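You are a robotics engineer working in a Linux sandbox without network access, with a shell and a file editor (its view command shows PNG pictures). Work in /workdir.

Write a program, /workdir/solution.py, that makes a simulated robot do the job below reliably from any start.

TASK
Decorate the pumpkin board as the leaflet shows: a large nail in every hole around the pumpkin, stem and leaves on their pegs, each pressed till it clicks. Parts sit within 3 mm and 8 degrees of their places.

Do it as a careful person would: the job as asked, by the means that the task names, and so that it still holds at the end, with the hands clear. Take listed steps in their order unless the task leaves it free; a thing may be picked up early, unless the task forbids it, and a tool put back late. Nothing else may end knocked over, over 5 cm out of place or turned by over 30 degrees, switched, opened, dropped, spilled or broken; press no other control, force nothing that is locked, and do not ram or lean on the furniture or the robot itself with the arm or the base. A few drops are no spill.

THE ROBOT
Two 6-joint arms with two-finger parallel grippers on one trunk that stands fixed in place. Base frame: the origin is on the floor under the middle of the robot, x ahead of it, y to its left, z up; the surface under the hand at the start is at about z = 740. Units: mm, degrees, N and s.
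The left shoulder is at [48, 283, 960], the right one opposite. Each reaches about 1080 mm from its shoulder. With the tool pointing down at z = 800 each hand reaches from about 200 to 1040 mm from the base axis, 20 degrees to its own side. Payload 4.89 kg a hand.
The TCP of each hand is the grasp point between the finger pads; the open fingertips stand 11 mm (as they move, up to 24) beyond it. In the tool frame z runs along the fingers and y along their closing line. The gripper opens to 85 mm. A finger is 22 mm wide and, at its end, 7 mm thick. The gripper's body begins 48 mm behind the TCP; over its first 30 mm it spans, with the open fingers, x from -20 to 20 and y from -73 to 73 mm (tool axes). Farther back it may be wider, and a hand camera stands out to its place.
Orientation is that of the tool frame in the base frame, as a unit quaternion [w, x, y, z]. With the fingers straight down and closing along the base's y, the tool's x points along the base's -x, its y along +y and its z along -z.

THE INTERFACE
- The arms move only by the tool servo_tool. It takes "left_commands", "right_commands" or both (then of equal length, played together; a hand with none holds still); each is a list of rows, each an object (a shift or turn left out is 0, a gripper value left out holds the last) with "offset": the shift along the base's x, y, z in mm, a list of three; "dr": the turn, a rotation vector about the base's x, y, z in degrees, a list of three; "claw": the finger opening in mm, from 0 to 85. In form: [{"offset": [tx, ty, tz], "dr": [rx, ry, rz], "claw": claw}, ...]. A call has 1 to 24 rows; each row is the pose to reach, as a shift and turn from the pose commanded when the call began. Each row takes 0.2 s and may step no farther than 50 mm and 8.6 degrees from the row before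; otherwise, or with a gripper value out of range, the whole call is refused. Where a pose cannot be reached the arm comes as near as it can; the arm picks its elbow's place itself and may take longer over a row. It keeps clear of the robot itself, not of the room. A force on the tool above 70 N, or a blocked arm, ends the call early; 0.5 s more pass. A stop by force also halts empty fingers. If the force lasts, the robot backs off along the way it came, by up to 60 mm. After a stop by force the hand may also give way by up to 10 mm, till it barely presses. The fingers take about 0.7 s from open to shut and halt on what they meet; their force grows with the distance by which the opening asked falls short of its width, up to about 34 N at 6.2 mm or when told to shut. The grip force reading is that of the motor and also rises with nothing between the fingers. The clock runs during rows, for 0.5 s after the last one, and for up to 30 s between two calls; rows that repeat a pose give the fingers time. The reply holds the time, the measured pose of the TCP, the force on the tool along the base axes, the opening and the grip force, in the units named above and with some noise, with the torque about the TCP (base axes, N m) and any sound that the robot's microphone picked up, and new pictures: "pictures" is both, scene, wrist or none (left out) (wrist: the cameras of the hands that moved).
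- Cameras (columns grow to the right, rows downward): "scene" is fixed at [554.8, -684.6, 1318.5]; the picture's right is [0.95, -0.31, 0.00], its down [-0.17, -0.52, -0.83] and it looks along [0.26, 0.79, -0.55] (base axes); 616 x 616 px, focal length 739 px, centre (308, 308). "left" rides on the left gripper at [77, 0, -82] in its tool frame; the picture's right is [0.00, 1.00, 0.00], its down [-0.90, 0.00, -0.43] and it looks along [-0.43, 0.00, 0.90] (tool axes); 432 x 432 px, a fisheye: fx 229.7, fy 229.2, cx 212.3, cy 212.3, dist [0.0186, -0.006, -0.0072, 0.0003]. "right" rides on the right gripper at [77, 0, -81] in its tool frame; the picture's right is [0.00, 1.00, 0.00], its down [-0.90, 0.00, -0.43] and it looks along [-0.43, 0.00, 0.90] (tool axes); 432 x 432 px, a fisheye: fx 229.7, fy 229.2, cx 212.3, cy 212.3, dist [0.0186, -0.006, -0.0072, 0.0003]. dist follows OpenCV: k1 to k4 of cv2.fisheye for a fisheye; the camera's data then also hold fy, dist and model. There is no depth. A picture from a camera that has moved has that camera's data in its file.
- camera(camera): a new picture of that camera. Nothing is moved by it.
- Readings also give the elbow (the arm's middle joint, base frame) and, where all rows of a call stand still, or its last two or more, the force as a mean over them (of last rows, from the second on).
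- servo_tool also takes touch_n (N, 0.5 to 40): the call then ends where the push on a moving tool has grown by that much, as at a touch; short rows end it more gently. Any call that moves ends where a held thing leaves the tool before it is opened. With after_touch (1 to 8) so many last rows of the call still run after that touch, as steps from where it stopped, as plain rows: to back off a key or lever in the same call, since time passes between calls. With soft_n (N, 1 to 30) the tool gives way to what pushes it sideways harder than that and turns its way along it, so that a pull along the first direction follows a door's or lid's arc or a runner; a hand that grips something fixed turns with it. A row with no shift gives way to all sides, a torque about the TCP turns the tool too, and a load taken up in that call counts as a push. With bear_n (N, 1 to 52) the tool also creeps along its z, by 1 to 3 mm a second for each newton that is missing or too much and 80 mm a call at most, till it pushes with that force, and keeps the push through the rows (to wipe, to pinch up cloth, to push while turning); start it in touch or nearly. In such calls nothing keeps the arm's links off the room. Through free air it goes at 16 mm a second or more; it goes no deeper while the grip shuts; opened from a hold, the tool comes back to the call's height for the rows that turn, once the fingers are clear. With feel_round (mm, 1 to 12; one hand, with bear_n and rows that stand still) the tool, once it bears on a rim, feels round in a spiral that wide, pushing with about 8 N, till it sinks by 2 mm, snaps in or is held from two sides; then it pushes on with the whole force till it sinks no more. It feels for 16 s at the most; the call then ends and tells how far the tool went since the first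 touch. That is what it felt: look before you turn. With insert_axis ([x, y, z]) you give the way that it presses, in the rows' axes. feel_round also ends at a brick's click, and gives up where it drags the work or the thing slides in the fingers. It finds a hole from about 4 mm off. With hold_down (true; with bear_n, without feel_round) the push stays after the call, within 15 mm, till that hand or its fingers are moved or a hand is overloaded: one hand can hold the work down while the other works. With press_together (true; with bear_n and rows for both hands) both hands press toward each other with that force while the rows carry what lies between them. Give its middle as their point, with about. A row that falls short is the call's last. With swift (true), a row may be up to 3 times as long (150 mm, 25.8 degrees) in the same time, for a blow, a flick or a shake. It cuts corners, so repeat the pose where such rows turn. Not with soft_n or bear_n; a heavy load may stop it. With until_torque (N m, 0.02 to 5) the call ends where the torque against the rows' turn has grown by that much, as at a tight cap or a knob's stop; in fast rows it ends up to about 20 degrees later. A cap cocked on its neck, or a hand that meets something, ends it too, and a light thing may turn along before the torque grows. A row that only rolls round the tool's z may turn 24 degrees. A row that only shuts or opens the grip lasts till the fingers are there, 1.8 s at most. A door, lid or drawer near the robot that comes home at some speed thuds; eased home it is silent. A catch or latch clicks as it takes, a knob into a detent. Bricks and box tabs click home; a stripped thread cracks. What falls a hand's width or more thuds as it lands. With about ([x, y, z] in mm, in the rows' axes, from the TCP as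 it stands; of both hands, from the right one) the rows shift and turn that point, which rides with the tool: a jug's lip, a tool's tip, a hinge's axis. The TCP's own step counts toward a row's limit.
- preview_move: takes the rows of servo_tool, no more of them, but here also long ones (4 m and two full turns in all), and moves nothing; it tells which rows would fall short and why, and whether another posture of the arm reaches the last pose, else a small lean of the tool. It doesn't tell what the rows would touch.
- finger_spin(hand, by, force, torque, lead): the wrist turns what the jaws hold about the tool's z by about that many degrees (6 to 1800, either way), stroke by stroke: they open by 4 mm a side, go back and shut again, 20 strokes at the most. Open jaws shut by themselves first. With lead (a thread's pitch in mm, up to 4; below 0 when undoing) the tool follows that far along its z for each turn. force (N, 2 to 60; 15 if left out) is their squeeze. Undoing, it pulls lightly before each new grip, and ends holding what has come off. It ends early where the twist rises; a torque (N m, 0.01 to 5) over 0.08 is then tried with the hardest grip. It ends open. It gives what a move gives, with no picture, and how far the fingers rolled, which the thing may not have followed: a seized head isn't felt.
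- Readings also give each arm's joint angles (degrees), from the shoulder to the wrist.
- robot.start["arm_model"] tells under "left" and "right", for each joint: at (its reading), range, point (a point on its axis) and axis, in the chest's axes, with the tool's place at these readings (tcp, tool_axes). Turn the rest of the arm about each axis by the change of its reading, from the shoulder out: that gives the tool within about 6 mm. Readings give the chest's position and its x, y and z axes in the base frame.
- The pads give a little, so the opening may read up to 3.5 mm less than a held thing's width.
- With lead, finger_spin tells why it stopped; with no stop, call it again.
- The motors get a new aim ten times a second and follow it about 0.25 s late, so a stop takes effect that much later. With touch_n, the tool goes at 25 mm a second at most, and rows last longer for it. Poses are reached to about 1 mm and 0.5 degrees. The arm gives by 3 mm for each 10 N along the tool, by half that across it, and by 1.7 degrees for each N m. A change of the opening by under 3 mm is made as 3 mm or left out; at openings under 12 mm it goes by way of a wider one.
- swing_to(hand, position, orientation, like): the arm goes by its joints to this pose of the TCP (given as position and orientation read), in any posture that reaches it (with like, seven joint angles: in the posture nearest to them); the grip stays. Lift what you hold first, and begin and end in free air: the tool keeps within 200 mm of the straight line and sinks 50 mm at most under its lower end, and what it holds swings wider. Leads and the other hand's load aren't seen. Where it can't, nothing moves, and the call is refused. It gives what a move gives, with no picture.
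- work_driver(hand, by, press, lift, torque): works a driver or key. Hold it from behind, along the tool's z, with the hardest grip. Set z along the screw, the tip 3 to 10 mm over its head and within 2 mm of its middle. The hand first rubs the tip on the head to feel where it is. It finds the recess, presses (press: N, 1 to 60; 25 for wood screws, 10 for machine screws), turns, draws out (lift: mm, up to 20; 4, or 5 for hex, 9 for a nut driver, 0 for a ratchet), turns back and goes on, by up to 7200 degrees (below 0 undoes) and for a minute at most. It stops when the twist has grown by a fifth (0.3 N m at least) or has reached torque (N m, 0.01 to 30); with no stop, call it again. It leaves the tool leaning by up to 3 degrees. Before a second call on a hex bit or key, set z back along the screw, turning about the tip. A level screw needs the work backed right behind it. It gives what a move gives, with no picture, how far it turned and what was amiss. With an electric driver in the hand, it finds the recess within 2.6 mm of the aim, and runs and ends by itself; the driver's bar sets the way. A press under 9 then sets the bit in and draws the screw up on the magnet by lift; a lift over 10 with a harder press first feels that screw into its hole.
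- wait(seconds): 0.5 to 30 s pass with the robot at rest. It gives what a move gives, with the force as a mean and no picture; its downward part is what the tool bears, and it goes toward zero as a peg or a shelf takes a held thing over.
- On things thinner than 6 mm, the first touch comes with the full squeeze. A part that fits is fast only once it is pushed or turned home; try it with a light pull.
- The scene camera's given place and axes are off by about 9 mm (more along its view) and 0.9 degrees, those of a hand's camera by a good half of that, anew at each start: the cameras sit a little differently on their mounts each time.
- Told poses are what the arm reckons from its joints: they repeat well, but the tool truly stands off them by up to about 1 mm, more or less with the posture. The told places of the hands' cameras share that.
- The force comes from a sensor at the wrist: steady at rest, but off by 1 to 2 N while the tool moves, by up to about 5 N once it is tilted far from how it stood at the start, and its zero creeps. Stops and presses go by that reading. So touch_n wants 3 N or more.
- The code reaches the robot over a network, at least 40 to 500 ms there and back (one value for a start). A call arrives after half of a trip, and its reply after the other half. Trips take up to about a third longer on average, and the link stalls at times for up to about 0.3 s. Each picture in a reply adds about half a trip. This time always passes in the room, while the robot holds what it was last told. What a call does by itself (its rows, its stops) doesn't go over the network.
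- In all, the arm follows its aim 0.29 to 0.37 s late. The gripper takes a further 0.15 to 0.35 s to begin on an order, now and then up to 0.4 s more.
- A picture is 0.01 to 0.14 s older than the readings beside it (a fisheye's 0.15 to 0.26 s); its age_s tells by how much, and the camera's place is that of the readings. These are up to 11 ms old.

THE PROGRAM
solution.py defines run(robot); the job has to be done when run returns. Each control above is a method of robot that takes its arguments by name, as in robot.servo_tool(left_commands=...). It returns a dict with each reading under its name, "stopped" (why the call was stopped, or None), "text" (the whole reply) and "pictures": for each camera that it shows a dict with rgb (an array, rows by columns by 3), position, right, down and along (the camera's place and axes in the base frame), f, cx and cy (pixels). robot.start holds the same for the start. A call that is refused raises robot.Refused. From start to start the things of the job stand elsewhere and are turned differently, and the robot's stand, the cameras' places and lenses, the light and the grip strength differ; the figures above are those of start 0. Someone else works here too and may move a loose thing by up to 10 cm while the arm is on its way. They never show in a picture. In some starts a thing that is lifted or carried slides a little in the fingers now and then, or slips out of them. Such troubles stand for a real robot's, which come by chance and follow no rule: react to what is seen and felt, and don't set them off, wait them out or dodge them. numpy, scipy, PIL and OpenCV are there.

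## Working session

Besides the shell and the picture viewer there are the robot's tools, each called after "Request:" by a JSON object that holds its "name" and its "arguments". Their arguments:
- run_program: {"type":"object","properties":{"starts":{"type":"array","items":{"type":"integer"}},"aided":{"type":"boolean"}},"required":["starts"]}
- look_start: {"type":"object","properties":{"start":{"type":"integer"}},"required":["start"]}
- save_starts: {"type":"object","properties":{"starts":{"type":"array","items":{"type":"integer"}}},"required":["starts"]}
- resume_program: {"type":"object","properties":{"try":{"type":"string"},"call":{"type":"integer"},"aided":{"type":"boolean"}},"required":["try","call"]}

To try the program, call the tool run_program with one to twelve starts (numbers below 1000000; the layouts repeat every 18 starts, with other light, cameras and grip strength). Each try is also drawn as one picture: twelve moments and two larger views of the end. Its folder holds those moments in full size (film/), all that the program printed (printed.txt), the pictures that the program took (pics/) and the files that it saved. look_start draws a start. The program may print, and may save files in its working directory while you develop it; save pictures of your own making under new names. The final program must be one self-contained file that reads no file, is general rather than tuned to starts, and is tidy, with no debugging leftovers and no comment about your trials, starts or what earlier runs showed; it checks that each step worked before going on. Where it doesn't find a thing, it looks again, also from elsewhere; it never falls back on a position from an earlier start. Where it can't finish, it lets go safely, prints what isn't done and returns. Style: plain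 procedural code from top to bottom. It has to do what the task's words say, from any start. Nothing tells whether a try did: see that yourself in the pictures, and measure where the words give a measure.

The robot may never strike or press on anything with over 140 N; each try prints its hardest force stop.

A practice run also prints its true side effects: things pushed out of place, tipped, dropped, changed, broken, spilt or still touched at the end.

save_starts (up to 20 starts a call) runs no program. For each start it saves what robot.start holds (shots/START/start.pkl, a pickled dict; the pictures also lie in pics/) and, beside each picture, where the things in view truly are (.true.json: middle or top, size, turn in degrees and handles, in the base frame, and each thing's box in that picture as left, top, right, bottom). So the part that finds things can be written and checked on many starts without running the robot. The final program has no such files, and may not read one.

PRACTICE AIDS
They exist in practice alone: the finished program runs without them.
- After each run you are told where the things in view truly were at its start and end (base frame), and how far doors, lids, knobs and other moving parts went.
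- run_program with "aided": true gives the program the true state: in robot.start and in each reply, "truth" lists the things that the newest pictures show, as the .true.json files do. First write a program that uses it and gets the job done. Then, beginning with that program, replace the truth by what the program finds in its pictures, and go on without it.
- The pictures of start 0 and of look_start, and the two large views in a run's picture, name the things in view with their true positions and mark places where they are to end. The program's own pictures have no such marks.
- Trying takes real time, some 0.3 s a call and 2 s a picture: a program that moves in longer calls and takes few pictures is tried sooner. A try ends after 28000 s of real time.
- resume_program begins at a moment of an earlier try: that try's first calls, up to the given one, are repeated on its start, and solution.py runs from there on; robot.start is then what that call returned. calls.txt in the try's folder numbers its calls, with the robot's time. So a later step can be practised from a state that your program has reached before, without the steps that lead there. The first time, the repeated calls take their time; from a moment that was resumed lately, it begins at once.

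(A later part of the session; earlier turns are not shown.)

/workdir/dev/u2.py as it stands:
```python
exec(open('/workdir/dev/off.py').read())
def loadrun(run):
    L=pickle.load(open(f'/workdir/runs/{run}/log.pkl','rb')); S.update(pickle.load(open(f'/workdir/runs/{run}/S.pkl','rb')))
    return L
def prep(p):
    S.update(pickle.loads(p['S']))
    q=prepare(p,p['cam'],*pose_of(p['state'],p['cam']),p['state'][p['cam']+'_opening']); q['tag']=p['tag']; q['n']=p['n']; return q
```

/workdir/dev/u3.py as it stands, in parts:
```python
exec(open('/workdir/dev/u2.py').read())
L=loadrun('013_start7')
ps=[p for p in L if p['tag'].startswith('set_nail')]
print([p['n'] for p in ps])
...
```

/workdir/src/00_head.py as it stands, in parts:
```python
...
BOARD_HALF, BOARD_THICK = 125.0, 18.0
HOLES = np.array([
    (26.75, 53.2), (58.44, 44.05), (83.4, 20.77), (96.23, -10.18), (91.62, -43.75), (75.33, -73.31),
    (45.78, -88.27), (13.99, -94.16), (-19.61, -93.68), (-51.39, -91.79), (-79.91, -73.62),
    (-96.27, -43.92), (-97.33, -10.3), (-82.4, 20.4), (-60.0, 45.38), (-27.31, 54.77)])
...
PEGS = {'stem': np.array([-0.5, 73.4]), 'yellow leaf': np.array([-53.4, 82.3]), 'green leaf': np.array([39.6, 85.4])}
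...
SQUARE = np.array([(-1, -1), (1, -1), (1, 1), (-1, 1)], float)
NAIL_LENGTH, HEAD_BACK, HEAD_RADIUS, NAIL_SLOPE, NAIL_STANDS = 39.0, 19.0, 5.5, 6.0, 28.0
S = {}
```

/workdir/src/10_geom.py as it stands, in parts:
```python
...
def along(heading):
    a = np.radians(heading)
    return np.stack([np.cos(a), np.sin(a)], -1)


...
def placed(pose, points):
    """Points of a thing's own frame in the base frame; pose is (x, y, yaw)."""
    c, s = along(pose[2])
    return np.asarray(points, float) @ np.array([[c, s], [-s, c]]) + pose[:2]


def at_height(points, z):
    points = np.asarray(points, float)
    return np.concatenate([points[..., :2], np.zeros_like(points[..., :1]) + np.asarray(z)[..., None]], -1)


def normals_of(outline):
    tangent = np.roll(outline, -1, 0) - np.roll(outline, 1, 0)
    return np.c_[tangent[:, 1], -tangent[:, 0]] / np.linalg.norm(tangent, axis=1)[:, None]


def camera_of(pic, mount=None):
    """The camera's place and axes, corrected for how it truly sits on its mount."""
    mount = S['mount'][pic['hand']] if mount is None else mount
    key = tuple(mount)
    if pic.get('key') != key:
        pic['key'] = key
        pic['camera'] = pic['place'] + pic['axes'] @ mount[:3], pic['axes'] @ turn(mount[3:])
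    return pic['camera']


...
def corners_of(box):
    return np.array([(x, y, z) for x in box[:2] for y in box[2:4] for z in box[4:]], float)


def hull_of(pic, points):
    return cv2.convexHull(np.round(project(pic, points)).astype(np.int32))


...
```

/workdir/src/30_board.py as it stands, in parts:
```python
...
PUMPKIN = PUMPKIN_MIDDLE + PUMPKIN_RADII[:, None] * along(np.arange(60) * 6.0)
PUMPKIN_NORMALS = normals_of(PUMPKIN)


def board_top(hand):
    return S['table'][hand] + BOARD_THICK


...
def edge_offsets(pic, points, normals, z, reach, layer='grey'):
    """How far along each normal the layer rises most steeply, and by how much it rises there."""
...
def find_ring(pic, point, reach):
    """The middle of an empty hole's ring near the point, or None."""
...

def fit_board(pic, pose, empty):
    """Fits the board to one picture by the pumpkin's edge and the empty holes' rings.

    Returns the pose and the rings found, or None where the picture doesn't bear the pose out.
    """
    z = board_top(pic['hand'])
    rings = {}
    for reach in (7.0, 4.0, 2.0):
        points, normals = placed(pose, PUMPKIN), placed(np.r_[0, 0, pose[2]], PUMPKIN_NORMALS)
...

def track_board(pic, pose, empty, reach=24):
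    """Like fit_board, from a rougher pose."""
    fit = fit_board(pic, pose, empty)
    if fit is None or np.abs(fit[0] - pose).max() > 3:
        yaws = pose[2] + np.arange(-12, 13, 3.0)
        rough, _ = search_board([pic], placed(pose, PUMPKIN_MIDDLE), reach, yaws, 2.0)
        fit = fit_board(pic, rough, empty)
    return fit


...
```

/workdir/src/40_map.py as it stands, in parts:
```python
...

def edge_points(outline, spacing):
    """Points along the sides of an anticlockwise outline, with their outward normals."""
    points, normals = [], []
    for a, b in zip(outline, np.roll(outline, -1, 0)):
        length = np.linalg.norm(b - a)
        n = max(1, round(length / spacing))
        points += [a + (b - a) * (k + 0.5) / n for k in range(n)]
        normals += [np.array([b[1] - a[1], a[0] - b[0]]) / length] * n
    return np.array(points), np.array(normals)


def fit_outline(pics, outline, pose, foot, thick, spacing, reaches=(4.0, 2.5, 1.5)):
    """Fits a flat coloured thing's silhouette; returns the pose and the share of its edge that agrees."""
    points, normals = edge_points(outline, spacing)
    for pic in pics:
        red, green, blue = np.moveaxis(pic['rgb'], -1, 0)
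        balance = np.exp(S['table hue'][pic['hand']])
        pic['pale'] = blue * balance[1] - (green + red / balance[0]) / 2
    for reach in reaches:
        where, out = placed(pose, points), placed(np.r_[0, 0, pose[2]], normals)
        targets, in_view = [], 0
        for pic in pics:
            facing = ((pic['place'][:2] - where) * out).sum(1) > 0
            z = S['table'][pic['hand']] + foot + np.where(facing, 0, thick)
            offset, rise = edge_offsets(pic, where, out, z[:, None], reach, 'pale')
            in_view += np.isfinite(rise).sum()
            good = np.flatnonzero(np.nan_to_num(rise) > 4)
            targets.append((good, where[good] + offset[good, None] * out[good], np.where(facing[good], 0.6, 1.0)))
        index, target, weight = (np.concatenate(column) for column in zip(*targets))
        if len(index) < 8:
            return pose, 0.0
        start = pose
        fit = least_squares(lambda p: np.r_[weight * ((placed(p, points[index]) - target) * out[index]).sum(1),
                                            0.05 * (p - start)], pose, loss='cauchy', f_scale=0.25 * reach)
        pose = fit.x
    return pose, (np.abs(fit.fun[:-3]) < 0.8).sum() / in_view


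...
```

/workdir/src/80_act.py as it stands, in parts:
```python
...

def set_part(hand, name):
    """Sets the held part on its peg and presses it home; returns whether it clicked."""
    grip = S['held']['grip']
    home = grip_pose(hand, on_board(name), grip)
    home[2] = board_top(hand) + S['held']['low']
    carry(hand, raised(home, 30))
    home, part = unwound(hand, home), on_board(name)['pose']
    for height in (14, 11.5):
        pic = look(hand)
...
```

View /workdir/v/a.png

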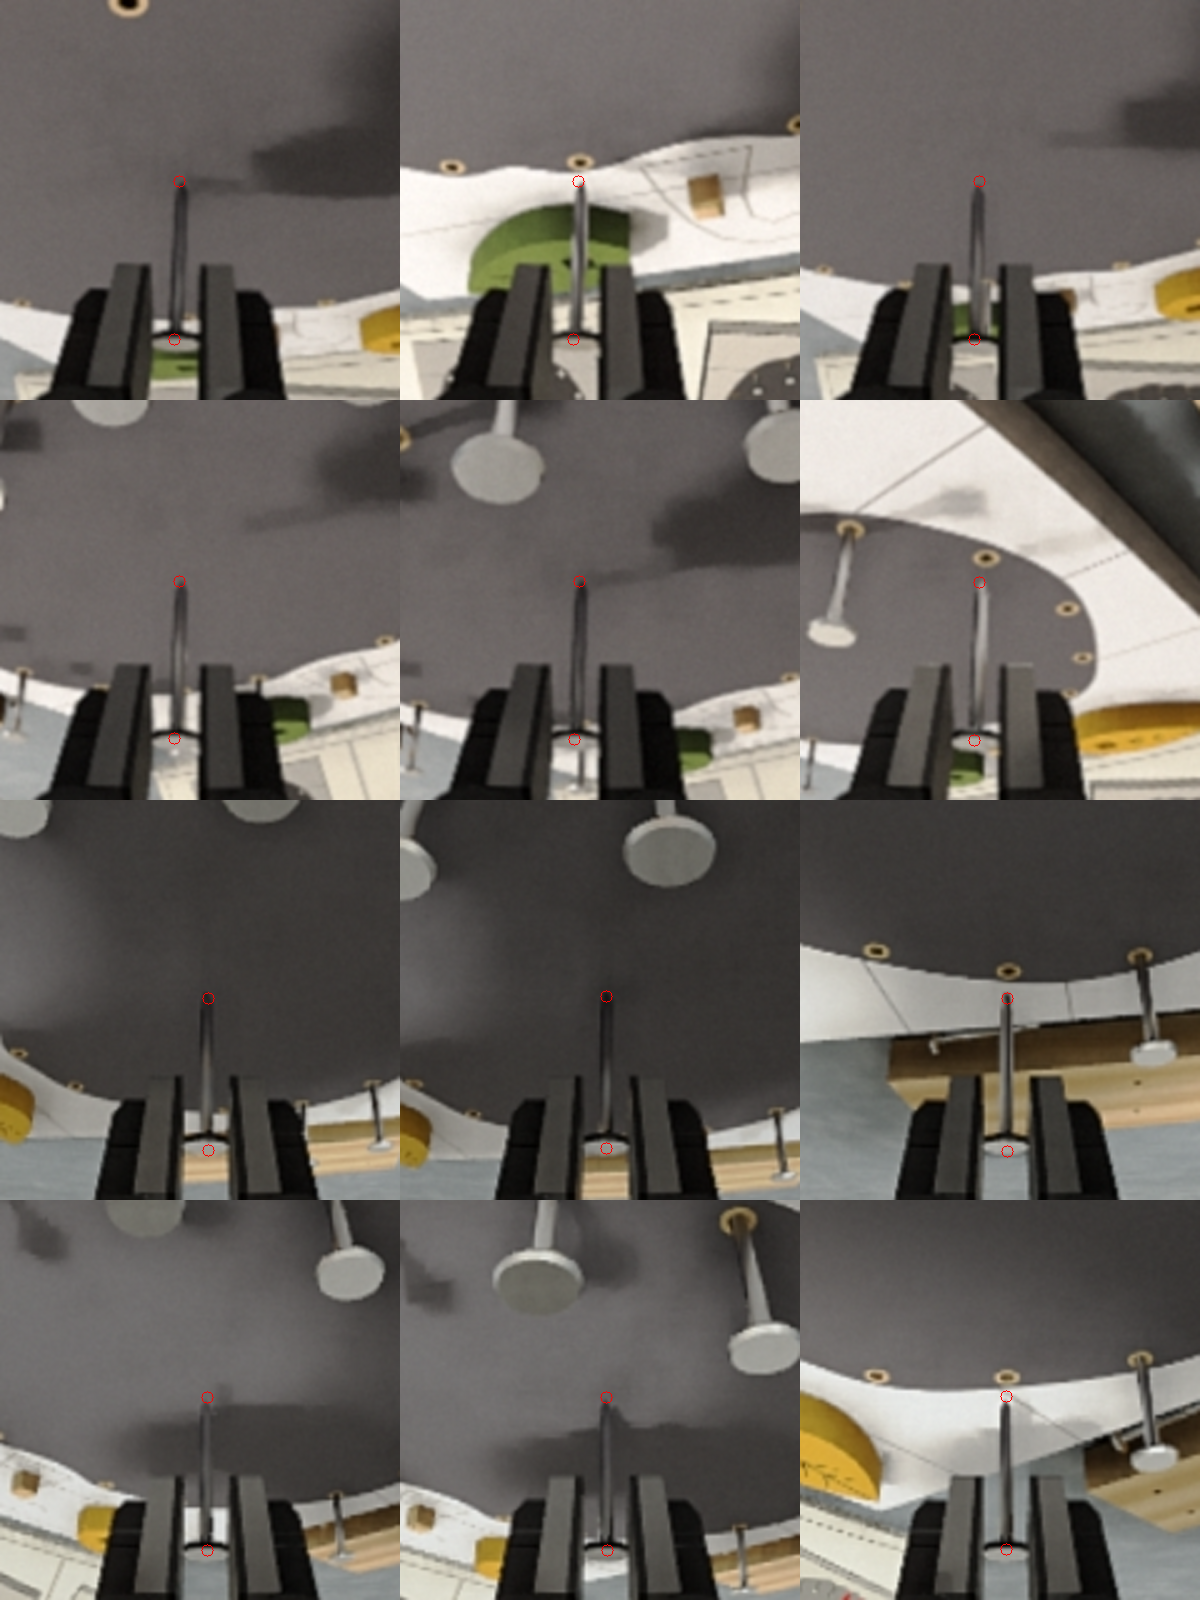

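```bash
cd /workdir; cat > dev/u4.py <<'E'
exec(open('/workdir/dev/u2.py').read())
L=loadrun('013_start7')
pts,nor=edge_points(BOARD_HALF*SQUARE,12)
res=[]
for p in L:
    if not p['tag'].startswith(('set_nail','set_part','look_from/calib')): continue
    q=prep(p); b=S['board']
    f=fit_board(q,b,range(16))
    if f is None: print(p['n'],'none'); continue
    b=f[0]
    P,N=placed(b,pts),-placed(np.r_[0,0,b[2]],nor)
    off,rise=edge_offsets(q,P,N,board_top(q['hand']),3.0)
    ok=(np.nan_to_num(rise)>25)&(((q['place'][:2]-P)*N).sum(1)>0)
    side=np.arange(len(pts))//21
    print(p['n'],p['tag'][:10],len(f[1]),[ (int((ok&(side==k)).sum()), round(float(np.median(off[ok&(side==k)])),2) if (ok&(side==k)).sum()>3 else None) for k in range(4)])
E
python3 dev/u4.py | head -60
```

```text
32 look_from/ 13 [(21, 0.8), (19, 1.07), (19, -0.21), (19, -1.0)]
34 look_from/ 16 [(21, 0.69), (17, 1.15), (14, -0.74), (17, -0.92)]
36 look_from/ 13 [(17, 0.71), (20, 1.04), (15, -0.51), (0, None)]
38 look_from/ 16 [(17, 0.66), (21, 1.02), (17, -0.08), (14, -0.57)]
41 look_from/ 13 [(14, 0.5), (0, None), (18, -0.29), (21, -1.16)]
43 look_from/ 15 [(16, 0.56), (21, 1.17), (21, -0.06), (12, -0.89)]
70 look_from/ 10 [(21, 0.41), (19, 0.74), (19, -0.36), (19, -1.1)]
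72 look_from/ 16 [(15, 0.53), (17, 0.96), (14, -0.25), (18, -1.16)]
74 look_from/ 10 [(17, 0.57), (0, None), (14, -0.46), (21, -0.69)]
76 look_from/ 16 [(17, 0.42), (14, 1.1), (17, -0.14), (21, -0.91)]
79 look_from/ 11 [(13, 0.62), (21, 0.99), (18, -0.12), (0, None)]
81 look_from/ 15 [(16, 0.64), (11, 0.78), (21, -0.46), (21, -0.7)]
119 none
138 none
157 none
176 none
233 none
252 none
272 set_part/a 12 [(0, None), (0, None), (14, 0.13), (12, -0.84)]
274 set_part/a 8 [(0, None), (0, None), (13, 0.01), (12, -0.7)]
276 set_part/a 8 [(0, None), (0, None), (13, 0.05), (12, -0.74)]
294 set_part/a 6 [(6, 0.4), (20, 1.01), (6, 0.21), (0, None)]
296 set_part/a 6 [(2, None), (18, 1.08), (6, 0.3), (0, None)]
298 set_part/a 6 [(1, None), (18, 1.08), (6, 0.1), (0, None)]
332 set_nail/a 9 [(0, None), (16, 0.86), (5, 1.1), (18, -0.21)]
335 set_nail/a 9 [(0, None), (13, 0.66), (3, None), (17, -0.26)]
353 set_nail/a 9 [(0, None), (16, 0.66), (4, 1.04), (18, -0.32)]
356 set_nail/a 9 [(0, None), (14, 0.49), (2, None), (18, -0.75)]
359 set_nail/a 8 [(0, None), (13, 0.97), (14, -0.4), (4, -0.14)]
376 set_nail/a 9 [(0, None), (16, 0.42), (5, 0.36), (18, -0.68)]
379 set_nail/a 9 [(0, None), (13, 0.81), (1, None), (18, -0.37)]
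397 set_nail/a 9 [(0, None), (16, 0.64), (5, -0.3), (18, -0.44)]
400 set_nail/a 9 [(0, None), (13, 0.79), (3, None), (18, -0.33)]
403 set_nail/a 5 [(0, None), (15, 0.81), (14, -0.84), (0, None)]
437 set_nail/a 10 [(0, None), (19, 1.27), (5, 0.23), (18, -1.55)]
440 set_nail/a 9 [(0, None), (17, 1.44), (4, 0.92), (17, -1.53)]
443 set_nail/a 5 [(0, None), (0, None), (7, -0.65), (12, -2.43)]
460 set_nail/a 9 [(0, None), (19, 1.34), (5, 0.4), (18, -1.45)]
463 set_nail/a 9 [(0, None), (17, 1.52), (2, None), (16, -1.31)]
483 set_nail/a 9 [(0, None), (19, 1.52), (5, 1.8), (19, -1.03)]
486 set_nail/a 9 [(0, None), (17, 1.31), (3, None), (16, -2.09)]
506 set_nail/a 9 [(0, None), (19, 1.15), (4, 0.92), (18, -1.79)]
509 set_nail/a 9 [(0, None), (18, 1.2), (3, None), (16, -1.96)]
512 set_nail/a 6 [(0, None), (0, None), (5, -0.48), (14, -2.66)]
560 set_nail/a 9 [(0, None), (19, 1.13), (4, 0.89), (18, -2.08)]
563 set_nail/a 8 [(0, None), (16, 1.48), (2, None), (16, -1.71)]
566 set_nail/a 7 [(0, None), (0, None), (2, None), (17, -2.97)]
599 set_nail/a 9 [(0, None), (14, 0.85), (6, 0.57), (18, -0.56)]
602 set_nail/a 9 [(0, None), (12, 0.74), (2, None), (17, -0.57)]
605 set_nail/a 5 [(0, None), (7, 1.34), (5, 1.36), (0, None)]
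623 set_nail/a 7 [(0, None), (16, 0.36), (6, -0.31), (18, -0.51)]
626 set_nail/a 7 [(0, None), (14, 1.11), (1, None), (18, -0.09)]
629 set_nail/a 6 [(0, None), (11, 0.98), (2, None), (13, -0.61)]
664 set_nail/a 7 [(0, None), (19, 1.33), (4, 0.36), (18, -1.31)]
667 set_nail/a 6 [(0, None), (17, 1.26), (4, 1.08), (16, -1.42)]
670 set_nail/a 6 [(0, None), (20, 1.18), (1, None), (13, -1.94)]
703 set_nail/a 6 [(0, None), (17, 0.61), (6, -0.19), (18, -0.59)]
706 set_nail/a 6 [(0, None), (14, 0.88), (3, None), (18, -0.43)]
709 set_nail/a 4 [(0, None), (11, 0.17), (0, None), (21, -0.87)]
726 set_nail/a 7 [(0, None), (15, 0.9), (5, 0.71), (18, -0.48)]
```

```bash
cd /workdir; python3 - <<'E'
import re
def sub(f,a,b,n=1):
    s=open(f).read(); assert s.count(a)>=1,(f,a); open(f,'w').write(s.replace(a,b) if n==0 else s.replace(a,b,n))
# edge_points to geometry
s=open('src/40_map.py').read()
i=s.index('def edge_points'); j=s.index('def fit_outline')
ep=s[i:j]; open('src/40_map.py','w').write(s[:i]+s[j:])
sub('src/10_geom.py','def camera_of',ep+'def camera_of')
sub('src/30_board.py','PUMPKIN_NORMALS = normals_of(PUMPKIN)\n','''PUMPKIN_NORMALS = normals_of(PUMPKIN)
RIM, RIM_NORMALS = edge_points(BOARD_HALF * SQUARE + (-0.95, 0.45), 16)
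WHITE_EDGE, INTO_WHITE = np.r_[PUMPKIN, RIM], np.r_[PUMPKIN_NORMALS, -RIM_NORMALS]
''')
s=open('src/30_board.py').read()
i=s.index('def fit_board'); j=s.index('def track_board')
new='''def sharpness(pic, points):
    """How finely the picture resolves points of the board: 1 from close above, less from afar or aslant."""
    sight = pic['place'] - at_height(points, board_top(pic['hand']))
    return np.minimum(160 * sight[..., 2] / (sight ** 2).sum(-1), 1)


def fit_board(pic, pose, empty):
    """Fits the board to one picture by the edges of its white and the empty holes' rings; None if they disagree."""
    on_rim = np.arange(len(WHITE_EDGE)) >= len(PUMPKIN)
    rings = {}
    for reach in (7.0, 4.0, 2.0):
        points, normals = placed(pose, WHITE_EDGE), placed(np.r_[0, 0, pose[2]], INTO_WHITE)
        offset, rise = edge_offsets(pic, points, normals, board_top(pic['hand']), reach)
        weight = sharpness(pic, points) * np.where(on_rim, 0.7, 1)
        rise[on_rim & (((pic['place'][:2] - points) * normals).sum(1) < 0) | (weight < 0.12)] = np.nan
        good = np.nan_to_num(rise) > 25
        if good.sum() < 16:
            return None
        target = points + offset[:, None] * normals
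        if reach == 2.0:
            rings = {k: find_ring(pic, placed(pose, HOLES[k]), 2.5) for k in empty}
            rings = {k: ring for k, ring in rings.items() if ring is not None}
        start = pose

        def misfit(p):
            edges = (weight * ((placed(p, WHITE_EDGE) - target) * normals).sum(1))[good]
            holes = [4 * sharpness(pic, ring) * (placed(p, HOLES[k]) - ring) for k, ring in rings.items()]
            return np.concatenate([edges, *holes, 0.02 * (p - start)])

        fit = least_squares(misfit, pose, loss='cauchy' if reach < 5 else 'soft_l1', f_scale=0.6)
        pose = fit.x
    agreeing = np.abs(fit.fun[:good.sum()]) < np.minimum(0.6, 1.5 * weight[good])
    firmness = np.linalg.svd(normals[good][agreeing], compute_uv=False)
    return pose if agreeing.sum() >= max(16, 0.6 * np.isfinite(rise).sum()) and firmness[1] > 2 else None


'''
open('src/30_board.py','w').write(s[:i]+new+s[j:])
sub('src/30_board.py',"np.abs(fit[0] - pose).max() > 3","np.abs(fit - pose).max() > 3")
E
cat > dev/u4.py <<'E'
exec(open('/workdir/dev/u2.py').read())
L=loadrun('013_start7')
rng=np.random.default_rng(0)
for p in L:
    if not p['tag'].startswith(('set_nail','set_part','look_closely')): continue
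    q=prep(p); b=S['board']
    for hole in set(S['done']) - set(PEGS):
        foot = np.r_[placed(S['board'], HOLES[hole]), board_top(q['hand'])]
        for box in ((-2.5, 2.5, -2.5, 2.5, 0, NAIL_STANDS), (-6, 6, -6, 6, NAIL_STANDS - 2, NAIL_STANDS + 1)):
            cv2.fillConvexPoly(q['clear'], hull_of(q, foot + corners_of(box)), 0)
    e=[k for k in range(16) if k not in S['done']]
    f=fit_board(q,b,e); g=track_board(q,b+rng.uniform(-1,1,3)*[15,15,6],e); h=track_board(q,b+np.r_[60*along(rng.uniform(0,360)),10],e)
    if p['tag'].startswith('look') and f is None and g is None and h is None: continue
    print(p['n'],p['tag'][:10],q['hand'],f,None if g is None else g-b,None if h is None else h-b)
E
python3 dev/u4.py | awk 'NR<30 || NR%3==0'
```

```text
109 look_close right [810.17  25.14 270.2 ] [-0.23  0.41 -0.06] None
111 look_close right [810.73  24.49 269.95] [ 0.33 -0.24 -0.31] None
119 set_part/a right None None None
138 set_part/a right [809.71  25.82 269.95] None None
157 set_part/a right [809.98  25.59 270.  ] None None
176 set_part/a right [809.79  25.68 269.96] None None
233 set_part/a right [809.83  25.79 269.94] None None
252 set_part/a right [809.89  25.79 269.95] None None
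272 set_part/a left [810.48  24.62 270.26] [ 0.09 -0.12  0.  ] None
274 set_part/a left [810.16  24.73 270.33] [-0.41  0.1   0.06] None
276 set_part/a left [810.43  24.63 270.32] [ 0.25 -0.11 -0.04] None
294 set_part/a left [810.61  24.56 270.24] [ 0.43 -0.18 -0.12] None
296 set_part/a left [810.53  24.33 270.26] [-0.06 -0.25  0.01] None
298 set_part/a left [810.47  24.47 270.23] [-0.06  0.13 -0.03] None
306 look_close left [809.96  24.65 270.17] [-0.55  0.35 -0.07] None
322 look_close left [810.17  25.08 270.22] [-0.36  0.74 -0.05] None
324 look_close left [810.27  24.94 270.15] [-0.26  0.59 -0.12] None
332 set_nail/a left [810.    25.35 270.23] [-0.53  1.   -0.04] None
335 set_nail/a left [810.08  24.96 270.22] [ 0.14 -0.47 -0.04] [-1.3   1.76  2.24]
343 look_close left [809.93  25.16 270.2 ] [ 0.03 -0.22 -0.02] None
345 look_close left [809.99  25.03 270.18] [ 0.03 -0.37 -0.06] None
353 set_nail/a left [810.09  25.   270.24] [ 0.15 -0.43 -0.01] None
356 set_nail/a left [810.42  24.92 270.22] [ 0.39 -0.14 -0.04] None
359 set_nail/a left [810.46  24.78 270.3 ] [ 0.44 -0.28  0.04] None
366 look_close left [809.82  25.6  270.27] [-0.62  0.84 -0.04] None
368 look_close left [809.57  25.75 270.29] [-0.87  0.98 -0.02] None
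376 set_nail/a left [810.38  24.97 270.26] [-0.07  0.2  -0.05] None
379 set_nail/a left [810.14  25.1  270.24] [-0.2   0.16 -0.03] None
387 look_close left [809.85  25.01 270.17] [-0.51  0.02 -0.13] None
389 look_close left [809.99  25.07 270.17] [-0.38  0.1  -0.12] [-0.68 -0.37 -0.41]
403 set_nail/a left [810.37  24.44 270.31] [ 0.5  -0.64  0.08] None
437 set_nail/a right [809.4   25.05 269.99] [-0.96  0.6  -0.33] None
450 look_close right [809.93  24.61 269.95] [ 0.2  -0.14 -0.06] None
463 set_nail/a right [809.38  24.93 269.94] [-0.13 -0.16 -0.06] None
483 set_nail/a right [809.29  25.03 270.01] [-0.21 -0.06  0.01] None
497 look_close right [809.51  24.49 270.53] [ 0.16 -0.57  0.69] None
512 set_nail/a right [810.01  25.1  270.01] [0.32 0.24 0.06] None
560 set_nail/a right [809.43  24.93 270.  ] [-0.64 -0.22  0.02] None
589 look_close left [809.99  25.15 270.17] [0.4  0.05 0.13] None
602 set_nail/a left [810.33  24.85 270.23] [ 0.28 -0.3   0.08] None
626 set_nail/a left [810.    24.92 270.24] [ 0.03 -0.14  0.01] None
655 look_close right [809.62  24.64 270.95] [ 0.71 -1.17 -0.94] None
670 set_nail/a right [809.36  24.8  269.8 ] [-0.11 -0.4  -0.22] None
703 set_nail/a left [810.08  24.97 270.21] [0.73 0.07 0.44] None
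726 set_nail/a left [809.86  24.8  270.24] [-0.01  0.07  0.08] None
750 set_nail/a left [809.94  24.71 270.27] [ 0.06 -0.05  0.07] None
779 look_close left [809.71  25.08 270.29] [-0.24 -0.03 -0.02] None
793 set_nail/a left [809.86  24.88 270.27] [ 0.29 -0.01  0.06] None
820 look_close right None [-0.63 -0.6  -0.22] None
837 set_nail/a right [808.81  24.84 270.08] [-0.86  0.15 -0.18] None
855 look_close right [809.66  24.78 269.97] [ 0.88 -0.06 -0.09] None
869 set_nail/a right [809.22  24.84 270.04] [ 0.04  0.16 -0.19] None
886 look_close left [810.08  25.02 270.31] [ 1.2  -0.3   0.27] None
901 look_close left [809.61  24.65 270.15] [ 0.73 -0.67  0.1 ] None
908 look_close left [810.05  24.71 270.31] [ 1.16 -0.61  0.26] None
954 look_close left [809.37  24.86 270.19] [ 0.47 -0.48  0.14] None
975 look_close left [809.08  23.48 270.2 ] [ 0.19 -1.85  0.15] None
1013 look_close right [809.76  24.99 270.03] [ 0.87 -0.33 -0.02] None
```

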